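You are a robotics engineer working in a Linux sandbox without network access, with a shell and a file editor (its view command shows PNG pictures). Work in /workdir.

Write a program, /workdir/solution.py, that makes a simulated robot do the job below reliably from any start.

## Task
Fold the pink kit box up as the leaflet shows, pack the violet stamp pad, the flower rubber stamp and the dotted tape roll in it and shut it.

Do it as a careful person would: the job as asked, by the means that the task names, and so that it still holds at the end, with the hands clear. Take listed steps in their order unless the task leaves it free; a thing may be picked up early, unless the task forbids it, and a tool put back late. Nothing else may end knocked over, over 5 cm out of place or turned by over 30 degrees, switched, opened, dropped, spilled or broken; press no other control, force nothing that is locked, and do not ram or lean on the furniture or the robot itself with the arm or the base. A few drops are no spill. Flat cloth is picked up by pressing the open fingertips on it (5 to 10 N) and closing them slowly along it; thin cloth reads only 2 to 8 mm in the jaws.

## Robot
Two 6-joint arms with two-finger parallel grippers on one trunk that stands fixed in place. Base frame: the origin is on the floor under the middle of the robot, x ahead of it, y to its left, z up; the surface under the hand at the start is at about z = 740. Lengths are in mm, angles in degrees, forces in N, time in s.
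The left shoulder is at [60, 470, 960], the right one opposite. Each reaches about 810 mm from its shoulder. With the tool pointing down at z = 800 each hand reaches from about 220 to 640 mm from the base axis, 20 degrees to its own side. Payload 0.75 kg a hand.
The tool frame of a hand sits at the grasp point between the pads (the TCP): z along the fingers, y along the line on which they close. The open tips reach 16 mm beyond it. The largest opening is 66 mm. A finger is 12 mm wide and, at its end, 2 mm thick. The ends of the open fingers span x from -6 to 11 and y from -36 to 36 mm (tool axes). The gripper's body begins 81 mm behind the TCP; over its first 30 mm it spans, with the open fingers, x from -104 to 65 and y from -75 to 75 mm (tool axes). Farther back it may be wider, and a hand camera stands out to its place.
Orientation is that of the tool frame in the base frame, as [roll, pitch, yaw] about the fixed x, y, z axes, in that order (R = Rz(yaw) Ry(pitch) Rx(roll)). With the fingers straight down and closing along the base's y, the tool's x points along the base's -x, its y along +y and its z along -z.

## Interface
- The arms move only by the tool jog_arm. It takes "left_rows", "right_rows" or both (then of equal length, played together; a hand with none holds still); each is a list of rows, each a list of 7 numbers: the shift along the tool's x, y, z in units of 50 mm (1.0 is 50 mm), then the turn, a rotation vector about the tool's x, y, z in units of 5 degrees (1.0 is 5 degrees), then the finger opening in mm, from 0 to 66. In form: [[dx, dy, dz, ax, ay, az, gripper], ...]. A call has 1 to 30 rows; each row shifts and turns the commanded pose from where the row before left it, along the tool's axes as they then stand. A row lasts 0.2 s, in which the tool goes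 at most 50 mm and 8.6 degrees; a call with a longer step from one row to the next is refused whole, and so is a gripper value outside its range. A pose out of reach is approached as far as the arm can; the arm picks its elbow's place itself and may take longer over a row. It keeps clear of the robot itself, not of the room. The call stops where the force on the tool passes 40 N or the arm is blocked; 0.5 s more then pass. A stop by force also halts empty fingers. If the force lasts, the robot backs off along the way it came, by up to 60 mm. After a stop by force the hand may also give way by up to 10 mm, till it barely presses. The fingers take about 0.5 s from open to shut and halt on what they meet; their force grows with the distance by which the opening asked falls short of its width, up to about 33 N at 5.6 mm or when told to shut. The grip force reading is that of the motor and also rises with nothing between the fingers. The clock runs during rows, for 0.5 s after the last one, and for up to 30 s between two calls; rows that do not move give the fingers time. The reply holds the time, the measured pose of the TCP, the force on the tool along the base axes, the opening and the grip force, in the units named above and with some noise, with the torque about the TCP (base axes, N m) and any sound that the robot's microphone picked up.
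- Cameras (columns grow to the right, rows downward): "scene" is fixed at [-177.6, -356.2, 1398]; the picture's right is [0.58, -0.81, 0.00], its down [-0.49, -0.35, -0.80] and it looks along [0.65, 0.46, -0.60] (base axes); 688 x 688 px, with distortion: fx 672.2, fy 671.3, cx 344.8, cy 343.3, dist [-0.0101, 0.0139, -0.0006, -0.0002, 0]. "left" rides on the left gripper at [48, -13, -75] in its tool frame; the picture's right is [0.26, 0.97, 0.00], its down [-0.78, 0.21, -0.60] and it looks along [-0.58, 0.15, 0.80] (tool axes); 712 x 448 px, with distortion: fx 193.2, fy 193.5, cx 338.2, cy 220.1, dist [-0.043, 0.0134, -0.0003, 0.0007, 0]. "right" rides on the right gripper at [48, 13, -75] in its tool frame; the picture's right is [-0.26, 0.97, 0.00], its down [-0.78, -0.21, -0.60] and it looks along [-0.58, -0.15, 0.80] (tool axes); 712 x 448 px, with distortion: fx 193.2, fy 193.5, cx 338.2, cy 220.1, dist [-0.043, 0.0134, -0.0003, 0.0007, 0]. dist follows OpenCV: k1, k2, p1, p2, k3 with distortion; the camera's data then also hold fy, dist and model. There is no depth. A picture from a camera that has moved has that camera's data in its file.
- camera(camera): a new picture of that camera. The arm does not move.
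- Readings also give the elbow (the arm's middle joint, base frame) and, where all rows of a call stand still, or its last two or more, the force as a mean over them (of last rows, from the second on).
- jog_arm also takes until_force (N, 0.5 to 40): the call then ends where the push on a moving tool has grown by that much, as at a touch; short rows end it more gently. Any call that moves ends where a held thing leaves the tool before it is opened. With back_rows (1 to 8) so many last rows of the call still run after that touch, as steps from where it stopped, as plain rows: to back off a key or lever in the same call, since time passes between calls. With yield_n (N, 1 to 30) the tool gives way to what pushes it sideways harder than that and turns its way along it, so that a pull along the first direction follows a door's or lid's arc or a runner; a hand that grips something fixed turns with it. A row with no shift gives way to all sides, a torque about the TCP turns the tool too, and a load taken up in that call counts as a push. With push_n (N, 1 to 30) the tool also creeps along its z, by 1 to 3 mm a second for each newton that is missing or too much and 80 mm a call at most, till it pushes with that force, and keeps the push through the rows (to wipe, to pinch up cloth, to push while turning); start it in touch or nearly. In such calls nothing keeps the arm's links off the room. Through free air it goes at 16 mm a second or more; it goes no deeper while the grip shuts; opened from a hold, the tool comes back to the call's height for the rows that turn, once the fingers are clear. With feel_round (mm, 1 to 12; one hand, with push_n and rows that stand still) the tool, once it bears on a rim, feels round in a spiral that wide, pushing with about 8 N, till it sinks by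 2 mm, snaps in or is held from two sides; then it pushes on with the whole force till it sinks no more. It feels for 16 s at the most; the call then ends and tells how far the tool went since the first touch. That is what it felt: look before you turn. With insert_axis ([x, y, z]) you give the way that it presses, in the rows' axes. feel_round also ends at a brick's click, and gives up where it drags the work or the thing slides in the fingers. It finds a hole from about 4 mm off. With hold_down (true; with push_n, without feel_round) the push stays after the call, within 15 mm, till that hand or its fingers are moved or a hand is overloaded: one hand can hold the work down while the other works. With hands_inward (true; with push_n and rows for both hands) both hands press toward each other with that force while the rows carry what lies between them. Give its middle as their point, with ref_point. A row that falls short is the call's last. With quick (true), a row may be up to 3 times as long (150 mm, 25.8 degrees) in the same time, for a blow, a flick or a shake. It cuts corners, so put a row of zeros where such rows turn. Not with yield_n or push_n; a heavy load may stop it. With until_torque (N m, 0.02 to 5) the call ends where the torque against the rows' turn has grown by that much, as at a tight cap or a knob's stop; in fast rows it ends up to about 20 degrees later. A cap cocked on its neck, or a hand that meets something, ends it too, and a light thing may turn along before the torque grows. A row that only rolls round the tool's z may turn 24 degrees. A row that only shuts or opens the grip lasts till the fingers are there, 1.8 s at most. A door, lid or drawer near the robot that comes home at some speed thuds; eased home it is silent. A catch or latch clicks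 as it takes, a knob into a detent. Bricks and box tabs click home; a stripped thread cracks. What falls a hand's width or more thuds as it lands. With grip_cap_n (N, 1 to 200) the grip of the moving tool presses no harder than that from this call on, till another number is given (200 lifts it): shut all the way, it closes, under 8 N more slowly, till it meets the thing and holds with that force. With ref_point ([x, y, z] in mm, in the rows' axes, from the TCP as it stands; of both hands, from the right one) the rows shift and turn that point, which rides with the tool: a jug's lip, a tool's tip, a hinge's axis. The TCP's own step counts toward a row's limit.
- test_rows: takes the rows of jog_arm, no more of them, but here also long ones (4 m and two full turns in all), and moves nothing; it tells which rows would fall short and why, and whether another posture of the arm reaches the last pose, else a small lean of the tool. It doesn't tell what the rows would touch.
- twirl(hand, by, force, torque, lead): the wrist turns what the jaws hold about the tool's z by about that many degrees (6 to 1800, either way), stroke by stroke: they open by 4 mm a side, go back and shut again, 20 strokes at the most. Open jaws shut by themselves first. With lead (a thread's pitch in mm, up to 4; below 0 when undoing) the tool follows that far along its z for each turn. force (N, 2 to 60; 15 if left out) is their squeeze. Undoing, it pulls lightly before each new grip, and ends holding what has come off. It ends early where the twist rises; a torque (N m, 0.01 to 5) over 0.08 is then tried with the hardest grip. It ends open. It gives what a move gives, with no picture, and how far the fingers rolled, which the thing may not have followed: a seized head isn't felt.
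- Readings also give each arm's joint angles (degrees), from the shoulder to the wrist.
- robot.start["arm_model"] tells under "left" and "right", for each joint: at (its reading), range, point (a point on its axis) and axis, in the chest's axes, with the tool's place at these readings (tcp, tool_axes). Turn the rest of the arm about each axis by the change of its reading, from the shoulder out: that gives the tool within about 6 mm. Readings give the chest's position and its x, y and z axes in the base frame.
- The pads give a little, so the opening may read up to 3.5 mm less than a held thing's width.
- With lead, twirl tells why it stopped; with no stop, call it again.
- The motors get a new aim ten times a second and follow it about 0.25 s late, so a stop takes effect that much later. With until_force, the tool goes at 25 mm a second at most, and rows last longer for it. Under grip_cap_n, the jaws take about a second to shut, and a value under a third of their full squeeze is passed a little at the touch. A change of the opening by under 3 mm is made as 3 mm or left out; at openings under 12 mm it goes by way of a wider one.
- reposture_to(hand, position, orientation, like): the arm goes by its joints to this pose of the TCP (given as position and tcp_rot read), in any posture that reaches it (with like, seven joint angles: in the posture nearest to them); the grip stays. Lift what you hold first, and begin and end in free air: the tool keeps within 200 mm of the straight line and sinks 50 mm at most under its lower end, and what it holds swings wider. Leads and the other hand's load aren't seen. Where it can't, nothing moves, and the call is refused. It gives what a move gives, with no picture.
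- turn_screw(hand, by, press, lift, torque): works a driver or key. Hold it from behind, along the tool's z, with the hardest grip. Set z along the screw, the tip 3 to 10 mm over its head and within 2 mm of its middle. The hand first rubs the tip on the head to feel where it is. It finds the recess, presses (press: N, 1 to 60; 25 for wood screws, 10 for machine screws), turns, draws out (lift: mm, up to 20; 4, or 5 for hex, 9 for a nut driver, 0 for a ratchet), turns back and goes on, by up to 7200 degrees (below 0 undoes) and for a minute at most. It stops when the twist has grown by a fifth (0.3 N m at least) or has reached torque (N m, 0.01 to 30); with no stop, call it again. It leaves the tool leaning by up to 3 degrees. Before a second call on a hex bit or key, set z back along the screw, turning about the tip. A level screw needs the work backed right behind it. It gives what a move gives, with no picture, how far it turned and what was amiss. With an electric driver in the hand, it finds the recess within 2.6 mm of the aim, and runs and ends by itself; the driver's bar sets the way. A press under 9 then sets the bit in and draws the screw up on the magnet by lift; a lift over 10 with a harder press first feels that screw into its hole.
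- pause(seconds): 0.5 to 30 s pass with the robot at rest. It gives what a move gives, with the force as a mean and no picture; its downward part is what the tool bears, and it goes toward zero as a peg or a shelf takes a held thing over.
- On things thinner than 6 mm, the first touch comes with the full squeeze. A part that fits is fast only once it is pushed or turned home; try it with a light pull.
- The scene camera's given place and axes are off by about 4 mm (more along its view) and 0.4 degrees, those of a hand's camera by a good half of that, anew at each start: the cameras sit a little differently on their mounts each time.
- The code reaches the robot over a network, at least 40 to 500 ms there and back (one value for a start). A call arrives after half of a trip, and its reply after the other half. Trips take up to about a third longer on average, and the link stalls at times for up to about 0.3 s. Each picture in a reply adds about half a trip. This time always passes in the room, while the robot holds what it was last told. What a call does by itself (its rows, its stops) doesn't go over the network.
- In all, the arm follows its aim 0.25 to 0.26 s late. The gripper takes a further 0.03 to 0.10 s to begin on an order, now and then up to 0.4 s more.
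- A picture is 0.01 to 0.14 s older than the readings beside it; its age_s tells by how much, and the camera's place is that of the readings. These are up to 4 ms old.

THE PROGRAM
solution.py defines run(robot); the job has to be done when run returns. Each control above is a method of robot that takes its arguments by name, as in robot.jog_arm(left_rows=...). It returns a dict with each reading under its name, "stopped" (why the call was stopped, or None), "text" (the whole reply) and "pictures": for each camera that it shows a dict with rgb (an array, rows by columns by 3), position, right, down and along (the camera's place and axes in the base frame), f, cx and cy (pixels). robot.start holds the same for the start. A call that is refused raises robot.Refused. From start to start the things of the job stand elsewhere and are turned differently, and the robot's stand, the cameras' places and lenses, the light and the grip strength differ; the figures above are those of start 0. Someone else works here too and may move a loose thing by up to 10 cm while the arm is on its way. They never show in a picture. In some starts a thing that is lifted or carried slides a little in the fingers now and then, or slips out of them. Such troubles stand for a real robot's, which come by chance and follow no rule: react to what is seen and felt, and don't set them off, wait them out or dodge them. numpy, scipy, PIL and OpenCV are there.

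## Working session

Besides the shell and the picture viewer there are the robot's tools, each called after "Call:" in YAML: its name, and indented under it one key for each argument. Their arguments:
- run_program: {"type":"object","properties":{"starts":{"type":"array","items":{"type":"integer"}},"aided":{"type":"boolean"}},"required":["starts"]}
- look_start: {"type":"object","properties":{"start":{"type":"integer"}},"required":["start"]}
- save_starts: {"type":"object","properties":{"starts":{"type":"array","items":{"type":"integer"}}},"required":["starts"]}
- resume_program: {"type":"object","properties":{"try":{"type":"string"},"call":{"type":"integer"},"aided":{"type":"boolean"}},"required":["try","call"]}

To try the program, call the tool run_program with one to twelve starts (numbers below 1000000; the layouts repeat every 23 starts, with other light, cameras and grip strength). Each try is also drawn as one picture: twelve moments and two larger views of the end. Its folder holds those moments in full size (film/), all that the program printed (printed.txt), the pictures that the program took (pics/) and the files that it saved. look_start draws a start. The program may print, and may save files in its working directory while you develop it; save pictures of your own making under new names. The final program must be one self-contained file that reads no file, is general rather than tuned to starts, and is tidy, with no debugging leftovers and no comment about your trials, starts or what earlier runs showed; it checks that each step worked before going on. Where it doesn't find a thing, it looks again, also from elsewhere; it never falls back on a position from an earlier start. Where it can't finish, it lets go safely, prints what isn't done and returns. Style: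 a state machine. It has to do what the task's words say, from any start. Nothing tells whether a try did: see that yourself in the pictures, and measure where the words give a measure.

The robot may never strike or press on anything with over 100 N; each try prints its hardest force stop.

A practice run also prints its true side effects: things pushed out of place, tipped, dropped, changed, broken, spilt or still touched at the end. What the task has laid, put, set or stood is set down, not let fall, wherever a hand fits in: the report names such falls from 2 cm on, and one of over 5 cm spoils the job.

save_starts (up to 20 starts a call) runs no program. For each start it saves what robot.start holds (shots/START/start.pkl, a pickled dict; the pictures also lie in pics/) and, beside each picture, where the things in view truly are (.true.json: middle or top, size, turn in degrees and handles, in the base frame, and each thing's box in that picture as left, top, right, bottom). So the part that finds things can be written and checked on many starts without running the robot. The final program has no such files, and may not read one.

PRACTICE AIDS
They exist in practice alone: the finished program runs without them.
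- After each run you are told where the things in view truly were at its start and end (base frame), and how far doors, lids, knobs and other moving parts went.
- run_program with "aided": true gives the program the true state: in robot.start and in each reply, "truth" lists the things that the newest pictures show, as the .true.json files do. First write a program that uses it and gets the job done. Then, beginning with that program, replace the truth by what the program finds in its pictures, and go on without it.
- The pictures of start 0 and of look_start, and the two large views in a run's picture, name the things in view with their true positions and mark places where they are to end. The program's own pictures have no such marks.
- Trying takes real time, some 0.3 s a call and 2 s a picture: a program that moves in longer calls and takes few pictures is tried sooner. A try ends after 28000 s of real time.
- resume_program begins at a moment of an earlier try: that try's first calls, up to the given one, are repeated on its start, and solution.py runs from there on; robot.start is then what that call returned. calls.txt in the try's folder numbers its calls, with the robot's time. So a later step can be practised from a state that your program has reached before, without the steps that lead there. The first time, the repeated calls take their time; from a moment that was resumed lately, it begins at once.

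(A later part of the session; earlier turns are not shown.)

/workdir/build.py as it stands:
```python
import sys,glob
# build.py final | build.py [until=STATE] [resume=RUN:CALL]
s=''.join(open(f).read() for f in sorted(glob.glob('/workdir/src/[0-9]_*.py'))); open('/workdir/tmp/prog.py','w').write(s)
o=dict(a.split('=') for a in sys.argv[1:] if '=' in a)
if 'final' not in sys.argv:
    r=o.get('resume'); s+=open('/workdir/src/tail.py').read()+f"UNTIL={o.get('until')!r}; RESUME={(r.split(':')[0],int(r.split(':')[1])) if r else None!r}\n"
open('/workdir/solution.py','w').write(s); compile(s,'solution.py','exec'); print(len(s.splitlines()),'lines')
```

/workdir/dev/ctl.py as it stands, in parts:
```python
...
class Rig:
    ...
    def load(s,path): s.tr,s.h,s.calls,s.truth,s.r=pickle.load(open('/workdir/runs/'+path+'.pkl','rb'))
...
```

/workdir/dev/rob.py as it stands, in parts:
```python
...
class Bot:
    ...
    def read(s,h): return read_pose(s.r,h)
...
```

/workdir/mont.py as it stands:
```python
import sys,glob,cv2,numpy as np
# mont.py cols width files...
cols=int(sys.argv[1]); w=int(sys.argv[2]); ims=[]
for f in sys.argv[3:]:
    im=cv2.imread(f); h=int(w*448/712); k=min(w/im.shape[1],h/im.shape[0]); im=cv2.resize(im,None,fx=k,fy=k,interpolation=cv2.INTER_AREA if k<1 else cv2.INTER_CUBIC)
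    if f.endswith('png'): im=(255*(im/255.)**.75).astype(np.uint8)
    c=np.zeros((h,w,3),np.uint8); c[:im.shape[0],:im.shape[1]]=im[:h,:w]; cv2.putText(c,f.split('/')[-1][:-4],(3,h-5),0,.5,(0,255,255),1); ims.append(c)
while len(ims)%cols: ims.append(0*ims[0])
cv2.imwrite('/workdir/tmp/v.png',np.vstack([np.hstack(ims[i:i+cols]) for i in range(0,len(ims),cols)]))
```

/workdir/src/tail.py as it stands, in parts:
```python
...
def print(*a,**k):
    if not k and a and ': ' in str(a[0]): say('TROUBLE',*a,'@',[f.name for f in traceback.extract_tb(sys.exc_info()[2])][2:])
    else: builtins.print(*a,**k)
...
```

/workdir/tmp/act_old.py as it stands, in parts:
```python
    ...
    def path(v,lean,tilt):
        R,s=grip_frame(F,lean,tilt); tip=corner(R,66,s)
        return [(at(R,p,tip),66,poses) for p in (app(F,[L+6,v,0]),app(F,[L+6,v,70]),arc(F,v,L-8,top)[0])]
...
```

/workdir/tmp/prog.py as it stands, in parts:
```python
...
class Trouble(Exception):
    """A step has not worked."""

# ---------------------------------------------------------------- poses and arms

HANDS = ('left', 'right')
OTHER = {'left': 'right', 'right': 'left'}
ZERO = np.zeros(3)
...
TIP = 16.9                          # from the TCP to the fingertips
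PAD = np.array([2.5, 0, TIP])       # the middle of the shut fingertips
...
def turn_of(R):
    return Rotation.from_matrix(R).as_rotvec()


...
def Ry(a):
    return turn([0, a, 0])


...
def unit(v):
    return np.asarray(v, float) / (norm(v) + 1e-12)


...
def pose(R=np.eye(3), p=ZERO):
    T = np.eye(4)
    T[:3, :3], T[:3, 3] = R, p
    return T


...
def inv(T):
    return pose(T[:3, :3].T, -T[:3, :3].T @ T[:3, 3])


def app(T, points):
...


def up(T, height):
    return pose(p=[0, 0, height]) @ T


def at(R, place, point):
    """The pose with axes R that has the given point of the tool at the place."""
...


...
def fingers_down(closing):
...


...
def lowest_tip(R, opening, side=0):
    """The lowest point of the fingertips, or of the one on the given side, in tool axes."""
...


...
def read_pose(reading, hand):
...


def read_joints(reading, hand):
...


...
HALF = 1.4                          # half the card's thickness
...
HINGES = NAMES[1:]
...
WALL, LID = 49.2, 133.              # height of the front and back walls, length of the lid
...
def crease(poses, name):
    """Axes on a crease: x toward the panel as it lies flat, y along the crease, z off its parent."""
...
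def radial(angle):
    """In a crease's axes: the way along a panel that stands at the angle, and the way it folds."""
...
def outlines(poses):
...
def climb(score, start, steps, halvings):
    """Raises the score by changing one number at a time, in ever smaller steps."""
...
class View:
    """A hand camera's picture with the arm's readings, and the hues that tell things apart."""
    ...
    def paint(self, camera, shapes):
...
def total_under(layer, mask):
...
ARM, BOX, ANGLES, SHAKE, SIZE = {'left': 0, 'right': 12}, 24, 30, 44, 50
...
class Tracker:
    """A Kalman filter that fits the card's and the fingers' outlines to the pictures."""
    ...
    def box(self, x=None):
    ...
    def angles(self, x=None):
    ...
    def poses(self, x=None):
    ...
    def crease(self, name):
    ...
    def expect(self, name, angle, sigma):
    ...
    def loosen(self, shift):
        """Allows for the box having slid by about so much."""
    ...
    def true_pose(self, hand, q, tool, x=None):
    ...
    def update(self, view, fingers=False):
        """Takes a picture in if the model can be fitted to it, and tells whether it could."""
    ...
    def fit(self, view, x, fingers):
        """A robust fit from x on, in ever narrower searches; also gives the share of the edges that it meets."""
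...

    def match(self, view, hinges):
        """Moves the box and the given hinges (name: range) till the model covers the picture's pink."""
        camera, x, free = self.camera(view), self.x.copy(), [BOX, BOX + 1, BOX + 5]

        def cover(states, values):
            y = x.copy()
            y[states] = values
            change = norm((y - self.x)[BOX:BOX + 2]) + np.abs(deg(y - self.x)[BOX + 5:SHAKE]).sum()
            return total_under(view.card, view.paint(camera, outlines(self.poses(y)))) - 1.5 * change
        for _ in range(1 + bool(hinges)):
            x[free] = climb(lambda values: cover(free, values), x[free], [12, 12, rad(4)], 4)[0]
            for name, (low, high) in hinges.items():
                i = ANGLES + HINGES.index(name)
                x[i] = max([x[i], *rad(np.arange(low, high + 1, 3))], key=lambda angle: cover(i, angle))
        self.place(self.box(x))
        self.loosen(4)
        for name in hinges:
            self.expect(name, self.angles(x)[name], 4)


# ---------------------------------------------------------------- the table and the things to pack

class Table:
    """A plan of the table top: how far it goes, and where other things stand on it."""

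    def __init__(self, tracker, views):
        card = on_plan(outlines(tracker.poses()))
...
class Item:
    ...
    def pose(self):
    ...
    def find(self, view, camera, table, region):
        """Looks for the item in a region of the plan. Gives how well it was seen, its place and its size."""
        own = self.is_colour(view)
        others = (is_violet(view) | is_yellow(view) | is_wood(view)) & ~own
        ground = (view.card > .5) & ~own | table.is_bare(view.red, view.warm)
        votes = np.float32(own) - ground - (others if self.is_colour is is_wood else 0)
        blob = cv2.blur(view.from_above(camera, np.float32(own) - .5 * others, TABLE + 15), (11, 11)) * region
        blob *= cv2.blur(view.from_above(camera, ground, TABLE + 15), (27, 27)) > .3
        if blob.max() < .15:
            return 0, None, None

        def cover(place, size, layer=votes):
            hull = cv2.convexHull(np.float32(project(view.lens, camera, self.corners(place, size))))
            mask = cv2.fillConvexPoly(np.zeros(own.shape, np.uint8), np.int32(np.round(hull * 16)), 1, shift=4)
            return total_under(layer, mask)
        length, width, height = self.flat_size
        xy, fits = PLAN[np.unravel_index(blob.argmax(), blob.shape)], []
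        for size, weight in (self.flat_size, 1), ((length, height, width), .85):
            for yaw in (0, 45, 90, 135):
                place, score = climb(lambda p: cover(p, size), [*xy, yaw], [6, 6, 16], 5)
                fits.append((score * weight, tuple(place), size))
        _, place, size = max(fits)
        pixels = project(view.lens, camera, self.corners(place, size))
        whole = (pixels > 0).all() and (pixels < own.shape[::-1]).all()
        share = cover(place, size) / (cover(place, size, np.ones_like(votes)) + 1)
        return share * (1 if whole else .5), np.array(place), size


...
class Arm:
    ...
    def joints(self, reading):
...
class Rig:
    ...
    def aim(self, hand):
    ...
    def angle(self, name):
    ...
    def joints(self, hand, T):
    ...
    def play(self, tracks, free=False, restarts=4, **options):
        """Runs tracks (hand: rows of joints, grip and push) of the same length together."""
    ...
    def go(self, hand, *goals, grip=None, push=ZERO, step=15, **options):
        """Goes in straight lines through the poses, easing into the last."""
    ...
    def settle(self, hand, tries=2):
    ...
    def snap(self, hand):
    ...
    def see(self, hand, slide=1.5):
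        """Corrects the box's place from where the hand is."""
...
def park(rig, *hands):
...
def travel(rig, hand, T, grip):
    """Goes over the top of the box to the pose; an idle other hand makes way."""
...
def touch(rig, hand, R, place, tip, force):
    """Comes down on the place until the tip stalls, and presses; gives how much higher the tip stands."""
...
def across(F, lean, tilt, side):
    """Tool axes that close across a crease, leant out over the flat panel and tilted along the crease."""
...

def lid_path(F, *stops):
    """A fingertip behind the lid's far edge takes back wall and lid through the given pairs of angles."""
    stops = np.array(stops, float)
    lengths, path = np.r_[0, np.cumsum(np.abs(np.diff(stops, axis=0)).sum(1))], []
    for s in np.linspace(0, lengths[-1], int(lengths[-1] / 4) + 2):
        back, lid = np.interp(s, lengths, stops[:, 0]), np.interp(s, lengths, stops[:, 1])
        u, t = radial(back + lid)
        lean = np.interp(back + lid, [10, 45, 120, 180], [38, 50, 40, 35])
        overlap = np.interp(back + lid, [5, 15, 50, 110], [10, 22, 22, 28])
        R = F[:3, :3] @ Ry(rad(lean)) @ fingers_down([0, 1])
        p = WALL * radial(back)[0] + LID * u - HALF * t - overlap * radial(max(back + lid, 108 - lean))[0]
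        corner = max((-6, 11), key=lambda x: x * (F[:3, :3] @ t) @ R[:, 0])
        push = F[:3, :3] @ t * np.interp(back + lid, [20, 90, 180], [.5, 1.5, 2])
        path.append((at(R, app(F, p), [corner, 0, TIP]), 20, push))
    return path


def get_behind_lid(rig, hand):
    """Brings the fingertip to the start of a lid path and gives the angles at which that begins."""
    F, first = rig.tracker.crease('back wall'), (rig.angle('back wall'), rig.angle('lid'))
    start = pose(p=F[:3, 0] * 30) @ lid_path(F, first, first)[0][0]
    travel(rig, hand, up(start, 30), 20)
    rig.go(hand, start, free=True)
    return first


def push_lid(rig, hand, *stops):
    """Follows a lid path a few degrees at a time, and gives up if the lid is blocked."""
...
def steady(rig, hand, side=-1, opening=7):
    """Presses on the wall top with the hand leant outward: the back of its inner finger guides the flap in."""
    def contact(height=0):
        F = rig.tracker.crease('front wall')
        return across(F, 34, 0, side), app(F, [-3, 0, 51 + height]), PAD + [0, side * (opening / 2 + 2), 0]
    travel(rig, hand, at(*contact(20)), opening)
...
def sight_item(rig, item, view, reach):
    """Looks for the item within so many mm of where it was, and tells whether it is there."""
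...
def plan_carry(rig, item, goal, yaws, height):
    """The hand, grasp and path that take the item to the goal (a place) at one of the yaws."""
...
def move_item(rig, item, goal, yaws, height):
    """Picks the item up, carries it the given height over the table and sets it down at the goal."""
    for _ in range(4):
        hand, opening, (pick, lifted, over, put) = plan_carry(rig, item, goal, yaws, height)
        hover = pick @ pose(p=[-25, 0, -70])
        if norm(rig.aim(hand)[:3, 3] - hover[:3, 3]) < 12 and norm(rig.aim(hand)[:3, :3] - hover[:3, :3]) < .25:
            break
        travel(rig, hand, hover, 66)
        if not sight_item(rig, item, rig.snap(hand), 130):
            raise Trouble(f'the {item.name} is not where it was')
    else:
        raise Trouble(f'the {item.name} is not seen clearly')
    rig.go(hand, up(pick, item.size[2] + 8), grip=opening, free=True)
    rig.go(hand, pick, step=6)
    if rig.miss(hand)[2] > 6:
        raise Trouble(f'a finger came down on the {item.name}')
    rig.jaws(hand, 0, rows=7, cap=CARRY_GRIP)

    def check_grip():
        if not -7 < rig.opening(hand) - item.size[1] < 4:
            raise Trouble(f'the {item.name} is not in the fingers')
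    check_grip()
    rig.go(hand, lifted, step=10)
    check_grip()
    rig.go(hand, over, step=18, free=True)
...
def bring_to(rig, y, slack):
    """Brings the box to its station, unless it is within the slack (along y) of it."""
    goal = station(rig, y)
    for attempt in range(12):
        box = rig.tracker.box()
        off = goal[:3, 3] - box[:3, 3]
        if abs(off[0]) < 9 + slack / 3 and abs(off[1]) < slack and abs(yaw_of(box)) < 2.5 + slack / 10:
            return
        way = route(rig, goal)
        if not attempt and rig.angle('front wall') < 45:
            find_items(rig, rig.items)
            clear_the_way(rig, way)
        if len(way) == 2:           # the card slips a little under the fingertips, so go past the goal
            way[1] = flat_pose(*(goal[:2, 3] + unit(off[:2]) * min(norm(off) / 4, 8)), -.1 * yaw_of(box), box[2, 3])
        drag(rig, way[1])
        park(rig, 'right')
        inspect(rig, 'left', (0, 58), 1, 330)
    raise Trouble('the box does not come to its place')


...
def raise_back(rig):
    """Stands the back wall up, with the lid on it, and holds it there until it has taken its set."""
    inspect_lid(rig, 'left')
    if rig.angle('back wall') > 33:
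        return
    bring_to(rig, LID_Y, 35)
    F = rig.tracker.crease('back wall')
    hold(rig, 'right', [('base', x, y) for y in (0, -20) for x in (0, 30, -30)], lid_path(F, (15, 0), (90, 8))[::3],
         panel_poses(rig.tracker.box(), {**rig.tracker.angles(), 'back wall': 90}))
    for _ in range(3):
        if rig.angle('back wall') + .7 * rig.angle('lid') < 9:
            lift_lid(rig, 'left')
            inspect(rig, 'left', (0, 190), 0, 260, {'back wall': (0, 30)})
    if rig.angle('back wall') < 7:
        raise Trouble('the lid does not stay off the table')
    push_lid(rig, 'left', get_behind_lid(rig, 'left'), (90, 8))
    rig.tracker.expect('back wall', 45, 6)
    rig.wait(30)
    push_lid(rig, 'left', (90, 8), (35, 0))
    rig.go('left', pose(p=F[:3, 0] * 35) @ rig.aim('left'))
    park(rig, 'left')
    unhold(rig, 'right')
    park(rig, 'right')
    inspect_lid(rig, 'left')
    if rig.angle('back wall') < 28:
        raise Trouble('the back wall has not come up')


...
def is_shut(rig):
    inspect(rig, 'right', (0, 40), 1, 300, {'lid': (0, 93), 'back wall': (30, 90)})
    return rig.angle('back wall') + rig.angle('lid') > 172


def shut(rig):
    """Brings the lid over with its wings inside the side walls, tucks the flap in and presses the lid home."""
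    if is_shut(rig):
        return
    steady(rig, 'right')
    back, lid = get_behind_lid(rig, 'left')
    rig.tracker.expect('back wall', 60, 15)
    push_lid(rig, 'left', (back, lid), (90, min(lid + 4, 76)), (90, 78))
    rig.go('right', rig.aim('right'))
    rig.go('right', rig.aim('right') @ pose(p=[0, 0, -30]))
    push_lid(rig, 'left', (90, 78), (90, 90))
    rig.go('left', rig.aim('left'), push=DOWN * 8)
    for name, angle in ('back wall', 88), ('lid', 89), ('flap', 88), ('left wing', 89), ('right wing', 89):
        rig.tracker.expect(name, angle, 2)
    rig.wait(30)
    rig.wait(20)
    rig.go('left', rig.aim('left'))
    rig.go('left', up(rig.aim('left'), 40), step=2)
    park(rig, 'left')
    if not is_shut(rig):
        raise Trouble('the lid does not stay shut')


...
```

View /workdir/runs/046_start4/film.png

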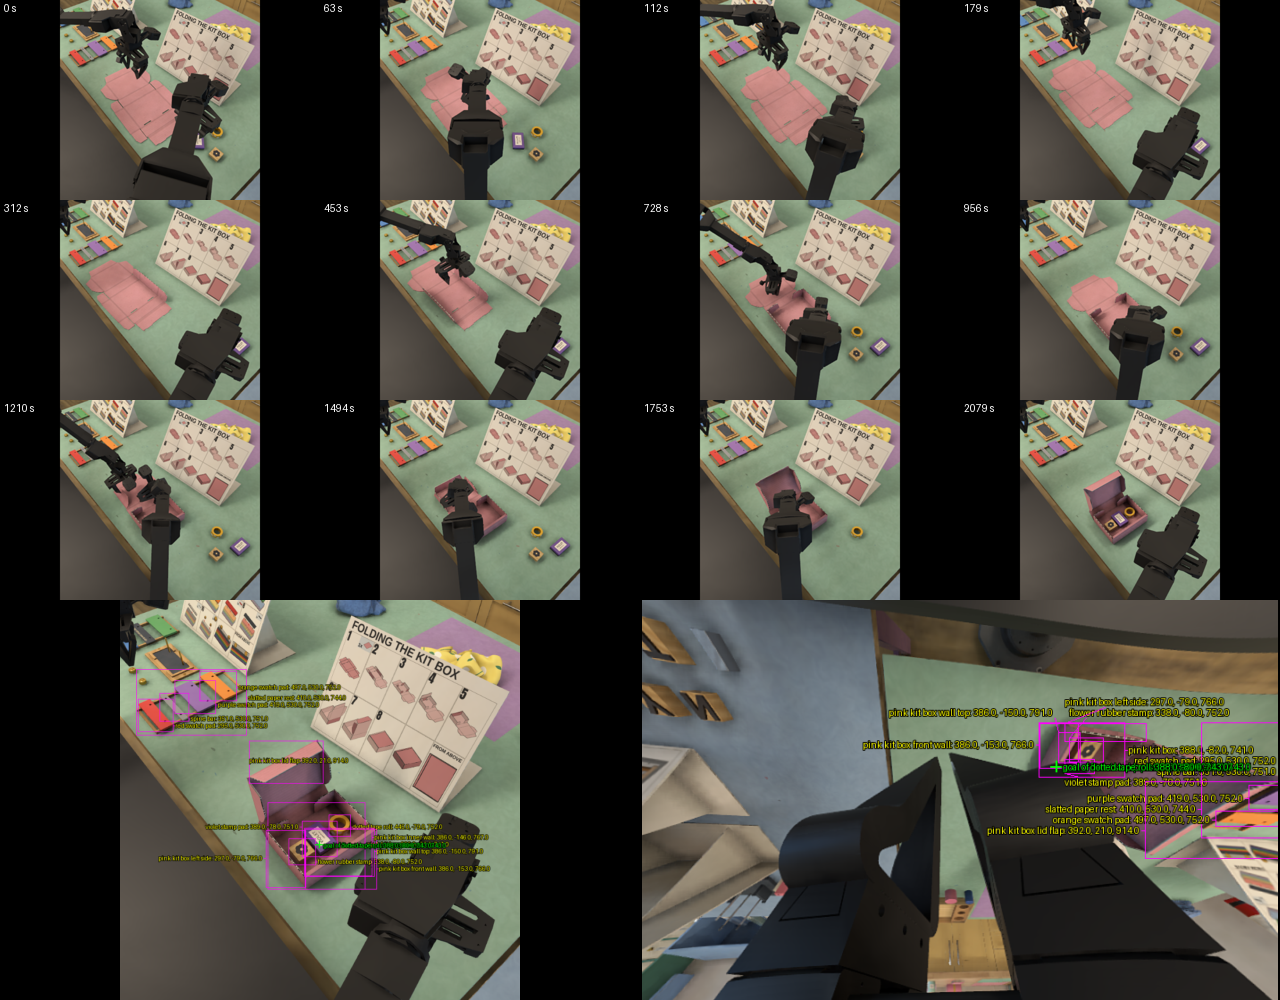

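```bash
cd /workdir && ls runs/046_start4 | grep -v jpg | tr '\n' ' '; ls -la --time-style=full-iso runs/046_start4/m*.pkl | awk '{print $7,$9}' | sort | head -3; sed -n '705,742p' runs/046_start4/calls.txt | cut -c1-90 | head -5
cat > tmp/l.py <<'E'
import pickle,sys,numpy as np
sys.path.insert(0,'/workdir/tmp')
run,a,b=sys.argv[1],int(sys.argv[2]),int(sys.argv[3])
L=pickle.load(open(f'/workdir/runs/{run}/log.pkl','rb'))
for e in L:
    if a<=e['call']<=b and 'r' in e and 'x' not in e:
        r=e['r']; print(e['call'],round(r['time']),*[f"{h[0]} {np.round(r[h+'_position']).astype(int).tolist()} F{np.round(r[h+'_ft_force']).astype(int).tolist()} g{r[h+'_gripper_width']:.1f}" for h in (sys.argv[4:] or ('left','right')) if h+'_position' in r])
E
python3 tmp/l.py 046_start4 712 736
```

```text
calls.txt dev.txt film film.png log.pkl m0.pkl m130.pkl m178.pkl m206.pkl m234.pkl m313.pkl m340.pkl m399.pkl m40.pkl m464.pkl m511.pkl m558.pkl m605.pkl m676.pkl m705.pkl m741.pkl m754.pkl m767.pkl m780.pkl m84.pkl pics printed.txt solution.py 18:29:46.481593208 runs/046_start4/m0.pkl
18:31:19.426026967 runs/046_start4/m40.pkl
18:33:02.513230340 runs/046_start4/m84.pkl
705 1878.8 s camera
706 1880.7 s jog_arm
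707 1887.5 s jog_arm
708 1890.3 s jog_arm
709 1890.6 s camera
712 1903 l [265, 405, 1018] F[0, -1, 0] g65.4 r [396, -159, 838] F[2, 0, 4] g6.1
714 1904 l [265, 405, 1018] F[0, 0, 0] g65.4 r [392, -160, 824] F[0, 1, 4] g6.1
715 1906 l [265, 405, 1018] F[1, 0, 0] g65.4 r [393, -160, 825] F[8, 6, -4] g6.1
716 1907 l [265, 405, 1018] F[1, -1, 0] g65.4 r [394, -160, 825] F[7, 4, -5] g6.1
717 1908 l [265, 405, 1018] F[0, 0, 0] g65.4 r [393, -161, 817] F[1, 1, 3] g6.1
718 1909 l [265, 405, 1018] F[0, 0, 0] g65.4 r [393, -162, 815] F[0, 0, 4] g6.1
719 1910 l [265, 405, 1018] F[0, 0, 0] g65.4 r [393, -162, 813] F[0, 0, 4] g6.1
720 1911 l [265, 405, 1018] F[1, -1, 0] g65.4 r [393, -162, 813] F[0, 0, 5] g6.1
721 1912 l [265, 405, 1018] F[0, 0, 0] g65.4 r [393, -161, 812] F[-3, -1, 9] g6.1
722 1913 l [265, 405, 1018] F[1, 0, 0] g65.4 r [394, -163, 812] F[-3, -1, 20] g3.4
723 1918 l [388, 150, 950] F[-6, 5, 1] g20.5 r [394, -163, 812] F[1, 1, 22] g3.4
724 1920 l [387, 150, 881] F[1, 0, 4] g20.5 r [394, -163, 812] F[2, 1, 22] g3.4
725 1921 l [390, 152, 849] F[2, 0, 4] g20.5 r [394, -163, 812] F[1, 1, 22] g3.4
726 1923 l [387, 83, 880] F[1, 1, -6] g20.5 r [394, -163, 812] F[0, 1, 21] g3.4
727 1925 l [384, 34, 894] F[-8, 8, 1] g20.5 r [394, -163, 812] F[0, 1, 21] g3.4
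728 1927 l [383, -11, 892] F[-8, 10, 1] g20.5 r [394, -163, 812] F[0, 0, 23] g3.4
729 1929 l [384, -43, 878] F[-8, 11, 1] g20.5 r [394, -163, 812] F[1, 0, 23] g3.4
730 1930 l [384, -71, 853] F[-9, 14, 2] g20.5 r [394, -163, 812] F[0, 1, 22] g3.4
731 1932 l [387, -101, 835] F[-9, 15, 5] g20.5 r [394, -164, 811] F[-1, -1, 22] g3.0
732 1934 l [388, -108, 837] F[-10, 20, 14] g20.1 r [394, -166, 811] F[-2, -3, 24] g3.0
733 1935 l [389, -106, 837] F[-2, 1, -3] g20.5 r [394, -165, 811] F[-1, 0, 22] g3.4
734 1937 l [388, -94, 857] F[11, -16, -2] g20.5 r [394, -164, 812] F[-1, 0, 21] g3.4
735 1939 l [391, -95, 957] F[-9, 12, -3] g20.5 r [394, -164, 812] F[0, 1, 21] g3.4
736 1946 l [274, 404, 1020] F[5, -2, 2] g20.5 r [394, -164, 812] F[-1, 0, 20] g3.4
```

```bash
cd /workdir && ls runs/046_start4/v07*.jpg runs/046_start4/v06[5-7]*.jpg| tr '\n' ' '; python3 mont.py 2 600 runs/046_start4/v0709.jpg runs/046_start4/v0712.jpg runs/046_start4/v0744.jpg runs/046_start4/v0749.jpg
```

```text
runs/046_start4/v0653.jpg runs/046_start4/v0679.jpg runs/046_start4/v0705.jpg runs/046_start4/v0709.jpg runs/046_start4/v0713.jpg runs/046_start4/v0744.jpg runs/046_start4/v0749.jpg runs/046_start4/v0757.jpg runs/046_start4/v0762.jpg runs/046_start4/v0770.jpg runs/046_start4/v0775.jpg runs/046_start4/v0783.jpg runs/046_start4/v0788.jpg [ WARN:0@0.013] global loadsave.cpp:275 findDecoder imread_('runs/046_start4/v0712.jpg'): can't open/read file: check file path/integrity
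Traceback (most recent call last):
  File "/workdir/mont.py", line 5, in <module>
    im=cv2.imread(f); h=int(w*448/712); k=min(w/im.shape[1],h/im.shape[0]); im=cv2.resize(im,None,fx=k,fy=k,interpolation=cv2.INTER_AREA if k<1 else cv2.INTER_CUBIC)
                                                ^^^^^^^^
AttributeError: 'NoneType' object has no attribute 'shape'
```

```bash
cd /workdir && python3 mont.py 2 600 runs/046_start4/v0709.jpg runs/046_start4/v0713.jpg runs/046_start4/v0744.jpg runs/046_start4/v0749.jpg; ls runs/046_start4/film
```

```text
00_0s.png
01_63s.png
02_112s.png
03_179s.png
04_312s.png
05_453s.png
06_728s.png
07_956s.png
08_1210s.png
09_1494s.png
10_1753s.png
11_2079s.png
```

View /workdir/tmp/v.png

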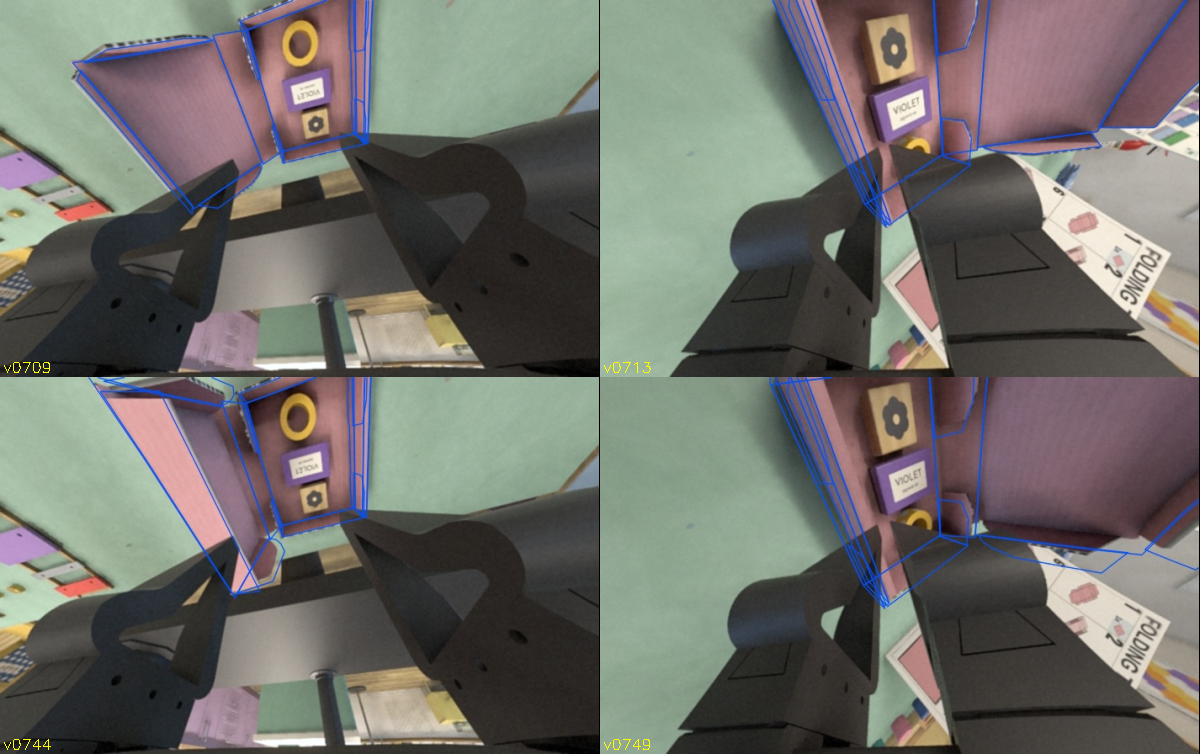

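```bash
cd /workdir && cat > tmp/b.py <<'E'
import pickle,sys,numpy as np
sys.path.insert(0,'/workdir/tmp')
from prog import *
np.set_printoptions(precision=1,suppress=True)
L=pickle.load(open('/workdir/runs/046_start4/log.pkl','rb'))
x=[e for e in L if 'x' in e and e['call']==744][0]['x']
x0=[e for e in L if 'x' in e and e['call']==713][0]['x']
tr=Tracker(); tr.x=x.copy()
print(tr.box(x0)[:3,3],tr.box()[:3,3])
B=inv(tr.box())
for e in L:
    if 717<=e['call']<=733 and 'x' not in e and 'r' in e:
        r=e['r']; T={h:B@tr.true_pose(h,read_joints(r,h),read_pose(r,h)) for h in HANDS}
        p=[app(T['left'],[c,0,TIP]) for c in (-6,11)]
        print(e['call'],'R back tip',app(T['right'],PAD+[0,-(r['right_gripper_width']/2+2),0]),'L',[(q[1:],round(deg(np.arctan2(q[2]-49.2-1.4,71.5-q[1])),1)) for q in p])
E
python3 tmp/b.py; grep -n "def steady" -A14 dev/*.py | cut -c1-220 | head -50
```

```text
[392.  -86.7 741.4] [ 391.1 -113.5  741.4]
717 R back tip [ -2.3 -43.2  52.3] L [(array([507.1, 260.5]), np.float64(154.3)), (array([512.4, 260.5]), np.float64(154.5))]
718 R back tip [ -2.6 -43.5  50.5] L [(array([507.1, 260.5]), np.float64(154.3)), (array([512.4, 260.5]), np.float64(154.5))]
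719 R back tip [ -2.7 -43.7  47.8] L [(array([507.1, 260.5]), np.float64(154.3)), (array([512.4, 260.5]), np.float64(154.5))]
720 R back tip [ -2.6 -43.5  47.8] L [(array([507.1, 260.5]), np.float64(154.3)), (array([512.4, 260.5]), np.float64(154.5))]
721 R back tip [ -2.3 -43.3  47.7] L [(array([507.1, 260.5]), np.float64(154.3)), (array([512.4, 260.5]), np.float64(154.5))]
722 R back tip [ -2.1 -43.6  47.6] L [(array([507.1, 260.5]), np.float64(154.3)), (array([512.4, 260.5]), np.float64(154.5))]
723 R back tip [ -2.1 -43.4  47.6] L [(array([253.9, 195.6]), np.float64(141.5)), (array([243.1, 208.7]), np.float64(137.3))]
724 R back tip [ -2.1 -43.5  47.6] L [(array([255.1, 125.3]), np.float64(157.9)), (array([244.1, 138.3]), np.float64(153.1))]
725 R back tip [ -2.1 -43.5  47.6] L [(array([257.2,  92.6]), np.float64(167.2)), (array([246.2, 105.6]), np.float64(162.5))]
726 R back tip [ -2.  -43.6  47.6] L [(array([188.1, 124.8]), np.float64(147.5)), (array([176.7, 137.4]), np.float64(140.5))]
727 R back tip [ -2.  -43.6  47.6] L [(array([137.7, 140.1]), np.float64(126.5)), (array([125.7, 152.1]), np.float64(118.1))]
728 R back tip [ -2.  -43.6  47.6] L [(array([ 93. , 138.9]), np.float64(103.7)), (array([ 80.4, 150.3]), np.float64(95.1))]
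729 R back tip [ -2.  -43.7  47.6] L [(array([ 60.4, 124.8]), np.float64(81.5)), (array([ 47.2, 135.6]), np.float64(74.0))]
730 R back tip [ -1.9 -43.7  47.6] L [(array([ 32.8, 100.4]), np.float64(52.2)), (array([ 19.3, 110.7]), np.float64(49.0))]
731 R back tip [ -1.9 -44.4  47.4] L [(array([ 2.4, 82.3]), np.float64(24.6)), (array([-11.4,  92.3]), np.float64(26.7))]
732 R back tip [ -1.5 -46.3  47.2] L [(array([-4.1, 84.4]), np.float64(24.1)), (array([-17.8,  94.5]), np.float64(26.2))]
733 R back tip [ -1.6 -45.3  47.4] L [(array([-2.9, 84.5]), np.float64(24.5)), (array([-16.6,  94.6]), np.float64(26.5))]
dev/act.py:169:def steady(g,h,side,w,lean=34,force=20):
dev/act.py-170-    def spot(z=0):
dev/act.py-171-        F=crease(g.tr.poses(),'front wall'); return across(F,lean,0,side),app(F,[-3,0,51+z]),np.array([2.5,side*(w/2+2),TIP])
dev/act.py-172-    travel(g,h,at(*spot(20)),w); g.tr.slipped(3,1); g.look(h)
dev/act.py-173-    g.go(h,at(*spot(8)),True); g.settle(h,tries=2); print('  steady',touch(g,h,*spot(),force),g.miss(h),g.width(h))
dev/act.py-174-def shut(g,h):
dev/act.py-175-    o=OTHER[h]; steady(g,o,-1,7); a=g.tr.angles()
dev/act.py-176-    push_lid(g,h,[(a['back wall'],a['lid']),(90,4),(90,50)],begin=True)
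dev/act.py-177-    for k in ((50,60),(60,66),(66,72),(72,78)): push_lid(g,h,[(90,k[0]),(90,k[1])])
dev/act.py-178-    g.look(o,track=False); g.mark('tucked'); T=g.aim(o); g.go(o,T); g.go(o,T@pose(p=[0,0,-30]))
dev/act.py-179-    push_lid(g,h,[(90,78),(90,90)]); g.look(o,track=False)
```

```bash
cd /workdir && cat > tmp/ed.py <<'E'
def sub(f,a,b,n=1):
    import glob
    p=glob.glob(f'/workdir/src/{f}*')[0]; s=open(p).read(); assert s.count(a)==n,(f,s.count(a),a[:60]); open(p,'w').write(s.replace(a,b))
def cut(f,a,b,new):
    "replaces from a up to (not including) b; b None: to the end"
    import glob
    p=glob.glob(f'/workdir/src/{f}*')[0]; s=open(p).read(); assert s.count(a)==1,(f,s.count(a),a[:60]); i=s.index(a); j=s.index(b,i+1) if b else len(s); open(p,'w').write(s[:i]+new+s[j:])
E
cat > tmp/e.py <<'E'
from ed import *
cut('4','def lid_path','def get_behind_lid','''def on_lid(F, back, lid):
    """The row for a fingertip that bears on the outside of the lid, near its far edge, at these angles."""
    u, t = radial(back + lid)
    lean = np.interp(back + lid, [10, 45, 120, 180], [38, 50, 40, 35])
    overlap = np.interp(back + lid, [5, 15, 50, 110], [10, 22, 22, 28])
    R = F[:3, :3] @ Ry(rad(lean)) @ fingers_down([0, 1])
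    p = WALL * radial(back)[0] + LID * u - HALF * t - overlap * radial(max(back + lid, 108 - lean))[0]
    corner = max((-6, 11), key=lambda x: x * (F[:3, :3] @ t) @ R[:, 0])
    return at(R, app(F, p), [corner, 0, TIP]), 20, F[:3, :3] @ t * np.interp(back + lid, [20, 90, 180], [.5, 1.5, 2])


def lid_path(F, *stops):
    """The path that takes back wall and lid through the given pairs of angles."""
    stops = np.array(stops, float)
    lengths = np.r_[0, np.cumsum(np.abs(np.diff(stops, axis=0)).sum(1))]
    return [on_lid(F, np.interp(s, lengths, stops[:, 0]), np.interp(s, lengths, stops[:, 1]))
            for s in np.linspace(0, lengths[-1], int(lengths[-1] / 4) + 2)]


''')
sub('4',"lid_path(F, first, first)[0][0]","on_lid(F, *first)[0]")
cut('4','def steady',None,'''def steady(rig, hand):
    """Presses on the wall top with the hand leant outward, out of the lid's way."""
    def contact(height=0):
        F = rig.tracker.crease('front wall')
        R = F[:3, :3] @ Ry(rad(34)) @ fingers_down([0, 1])
        return R, app(F, [-4, 0, WALL + HALF + height]), lowest_tip(R, 0)
    def contact(height=0):
        F = rig.tracker.crease('front wall')
        R = across(F, 34, 0, -1)
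        return R, app(F, [-4, 0, WALL + HALF + height]), PAD
    travel(rig, hand, at(*contact(20)), 0)
    rig.see(hand, 3)
    rig.go(hand, at(*contact(8)), free=True)
    rig.settle(hand)
    if abs(touch(rig, hand, *contact(), 10)) > 6:
        raise Trouble('the fingertips missed the wall top')


def tuck(rig, hand):
    """The fingertips bend the flap inward and go down with it while the other hand lowers it into the box."""
    other, F = OTHER[hand], rig.tracker.crease('back wall')
    R = across(rig.tracker.crease('front wall'), 45, 0, -1)

    def finger(out, height):
        return at(R, app(F, [-out, 0, WALL + height]), PAD)
    rig.go(hand, rig.aim(hand))
    rig.go(hand, finger(148, 14), finger(156, 38), step=8)
    push_lid(rig, other, (90, 54), (90, 64))
    rig.go(hand, finger(140, 36), finger(124, 29), step=4)
    tracks = {hand: [], other: []}
    for lid in np.arange(65, 78):
        T, grip, push = on_lid(F, 90, lid)
        out, height = np.interp(lid, (64, 70.5, 77), (124, 126, 131)), np.interp(lid, (64, 70.5, 77), (29, 15, 10))
        tracks[other].append((rig.joints(other, T), grip, push))
        tracks[hand].append((rig.joints(hand, finger(out, height)), 0, ZERO))
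    rig.play(tracks)
    rig.go(hand, finger(142, 16), finger(175, 45), step=8)
''')
cut('4','''    def contact(height=0):
        F = rig.tracker.crease('front wall')
        R = F[''','''    def contact(height=0):
        F = rig.tracker.crease('front wall')
        R = across''','')
cut('6',"    push_lid(rig, 'left', (back, lid), (90, min","    rig.go('left', rig.aim('left'), push","""    push_lid(rig, 'left', (back, lid), (90, min(lid + 4, 52)), (90, 54))
    tuck(rig, 'right')
    push_lid(rig, 'left', (90, 77), (90, 82))
    push_lid(rig, 'left', (90, 82), (90, 90))
""")
sub('6',"    rig.tracker.expect('back wall', 60, 15)\n","")
sub('6',"(0, 40), 1, 300, {'lid': (0, 93), 'back wall': (30, 90)})\n    return rig.angle('back wall') + rig.angle('lid') > 172","(0, 40), 1, 330, {'lid': (0, 90), 'back wall': (30, 90)})\n    return rig.angle('back wall') + rig.angle('lid') > 165")
sub('6',"    park(rig, 'left')\n    if not is_shut","    park(rig, 'left')\n    if not is_shut")
cut('2','    def match(self','\n\n# ------','''    def match(self, view, hinges):
        """Moves the box and the given hinges (name: range) till the model covers the picture's pink."""
        camera, count = self.camera(view), len(hinges)
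        free = [BOX, BOX + 1, BOX + 5] + [ANGLES + HINGES.index(name) for name in hinges]
        low, high = rad(np.reshape(list(hinges.values()), (count, 2))).T

        def state(values):
            x = self.x.copy()
            x[free] = *values[:3], *np.clip(values[3:], low, high)
            return x

        def cover(values):
            x = state(values)
            change = norm((x - self.x)[BOX:BOX + 2]) + np.abs(deg(x - self.x)[BOX + 5:SHAKE]).sum()
            return total_under(view.card, view.paint(camera, outlines(self.poses(x)))) - 1.5 * change
        grid = list(product(*[np.arange(a, b + .01, rad(3 * count)) for a, b in zip(low, high)]))
        fits = [climb(cover, self.x[free], [12, 12, rad(4)] + [rad(4)] * count, 4)]
        for start in (self.x[free], fits[0][0]) if hinges else ():
            start = max((np.r_[start[:3], angles] for angles in grid), key=cover)
            fits.append(climb(cover, start, [12, 12, rad(4)] + [rad(4)] * count, 4))
        x = state(max(fits, key=lambda fit: fit[1])[0])
        self.place(self.box(x))
        self.loosen(4)
        for name in hinges:
            self.expect(name, self.angles(x)[name], 4)
''')
sub('2',"            for yaw in (0, 45, 90, 135):\n                place, score = climb(lambda p: cover(p, size), [*xy, yaw], [6, 6, 16], 5)",
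"""            turns = not (self.is_round and size == self.flat_size)
            for yaw in (0, 45, 90, 135) if turns else (0,):
                place, score = climb(lambda p: cover(p, size), [*xy, yaw], [6, 6, 16 * turns], 5)""")
cut('5',"    for _ in range(4):\n        hand, opening, (pick","    rig.go(hand, up(pick, item.size[2] + 8)","""    hand, opening, (pick, lifted, over, put) = plan_carry(rig, item, goal, yaws, height)
    for _ in range(4):
        looked_with, place = hand, item.place
        travel(rig, hand, pick @ pose(p=[-25, 0, -70]), 66)
        if not sight_item(rig, item, rig.snap(hand), 130):
            raise Trouble(f'the {item.name} is not where it was')
        hand, opening, (pick, lifted, over, put) = plan_carry(rig, item, goal, yaws, height)
        if hand == looked_with and norm(item.place[:2] - place[:2]) < 20:
            break
    else:
        raise Trouble(f'the {item.name} is not seen clearly')
    if deg(norm(turn_of(rig.aim(hand)[:3, :3].T @ pick[:3, :3]))) > 40:
        travel(rig, hand, up(pick, 60), 66)
""")
sub('5',"unit(off[:2]) * min(norm(off) / 4, 8))",".13 * off[:2])")
E
cd tmp && python3 e.py && cd .. && python3 build.py && cat > tmp/m.py <<'E'
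# replays match+update on a logged picture
import pickle,sys,time,numpy as np,cv2
sys.path.insert(0,'/workdir/tmp')
from prog import *
def load(run,call):
    L=pickle.load(open(f'/workdir/runs/{run}/log.pkl','rb')); e=[e for e in L if 'x' in e and e['call']==call][0]
    pic=dict(e['lens'],rgb=cv2.imread(f'/workdir/runs/{run}/c{call:04d}.jpg')[...,::-1])
    tr=Tracker(); tr.x,tr.P=e['x'].copy(),e['P'].copy()
    return tr,View(e['hand'],pic,e['r'],e['gains']),e
if __name__=='__main__':
    t0,_,_=load('046_start4',713)
    for c in 744,757,709:
        _,v,e=load('046_start4',c); tr=Tracker(); tr.x,tr.P=t0.x.copy(),t0.P.copy(); t=time.time()
        tr.match(v,{'lid': (0, 90), 'back wall': (30, 90)}); a=tr.angles(); print(a['back wall'],a['lid'],tr.box()[:2,3],time.time()-t); print(tr.update(v),v.fit); a=tr.angles(); print(a['back wall'],a['lid'],tr.box()[:2,3])
E
python3 tmp/m.py
```

```text
1938 lines
42.0 40.5 [393.5221577  -86.69329175] 0.5322263240814209
True 0.8022598870056498
40.98005977670256 40.46167758485152 [392.94758194 -86.73570865]
44.00000000000001 38.5 [392.0221577  -86.69329175] 0.6316826343536377
True 0.8571428571428571
42.85238959081286 39.856105482552444 [392.10603786 -87.45350178]
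43.86082066442218 1.3457958052981256 [392.0221577  -86.69329175] 0.4548006057739258
True 0.8853503184713376
41.92225010350623 3.9851461581779737 [390.89934098 -87.75652245]
```

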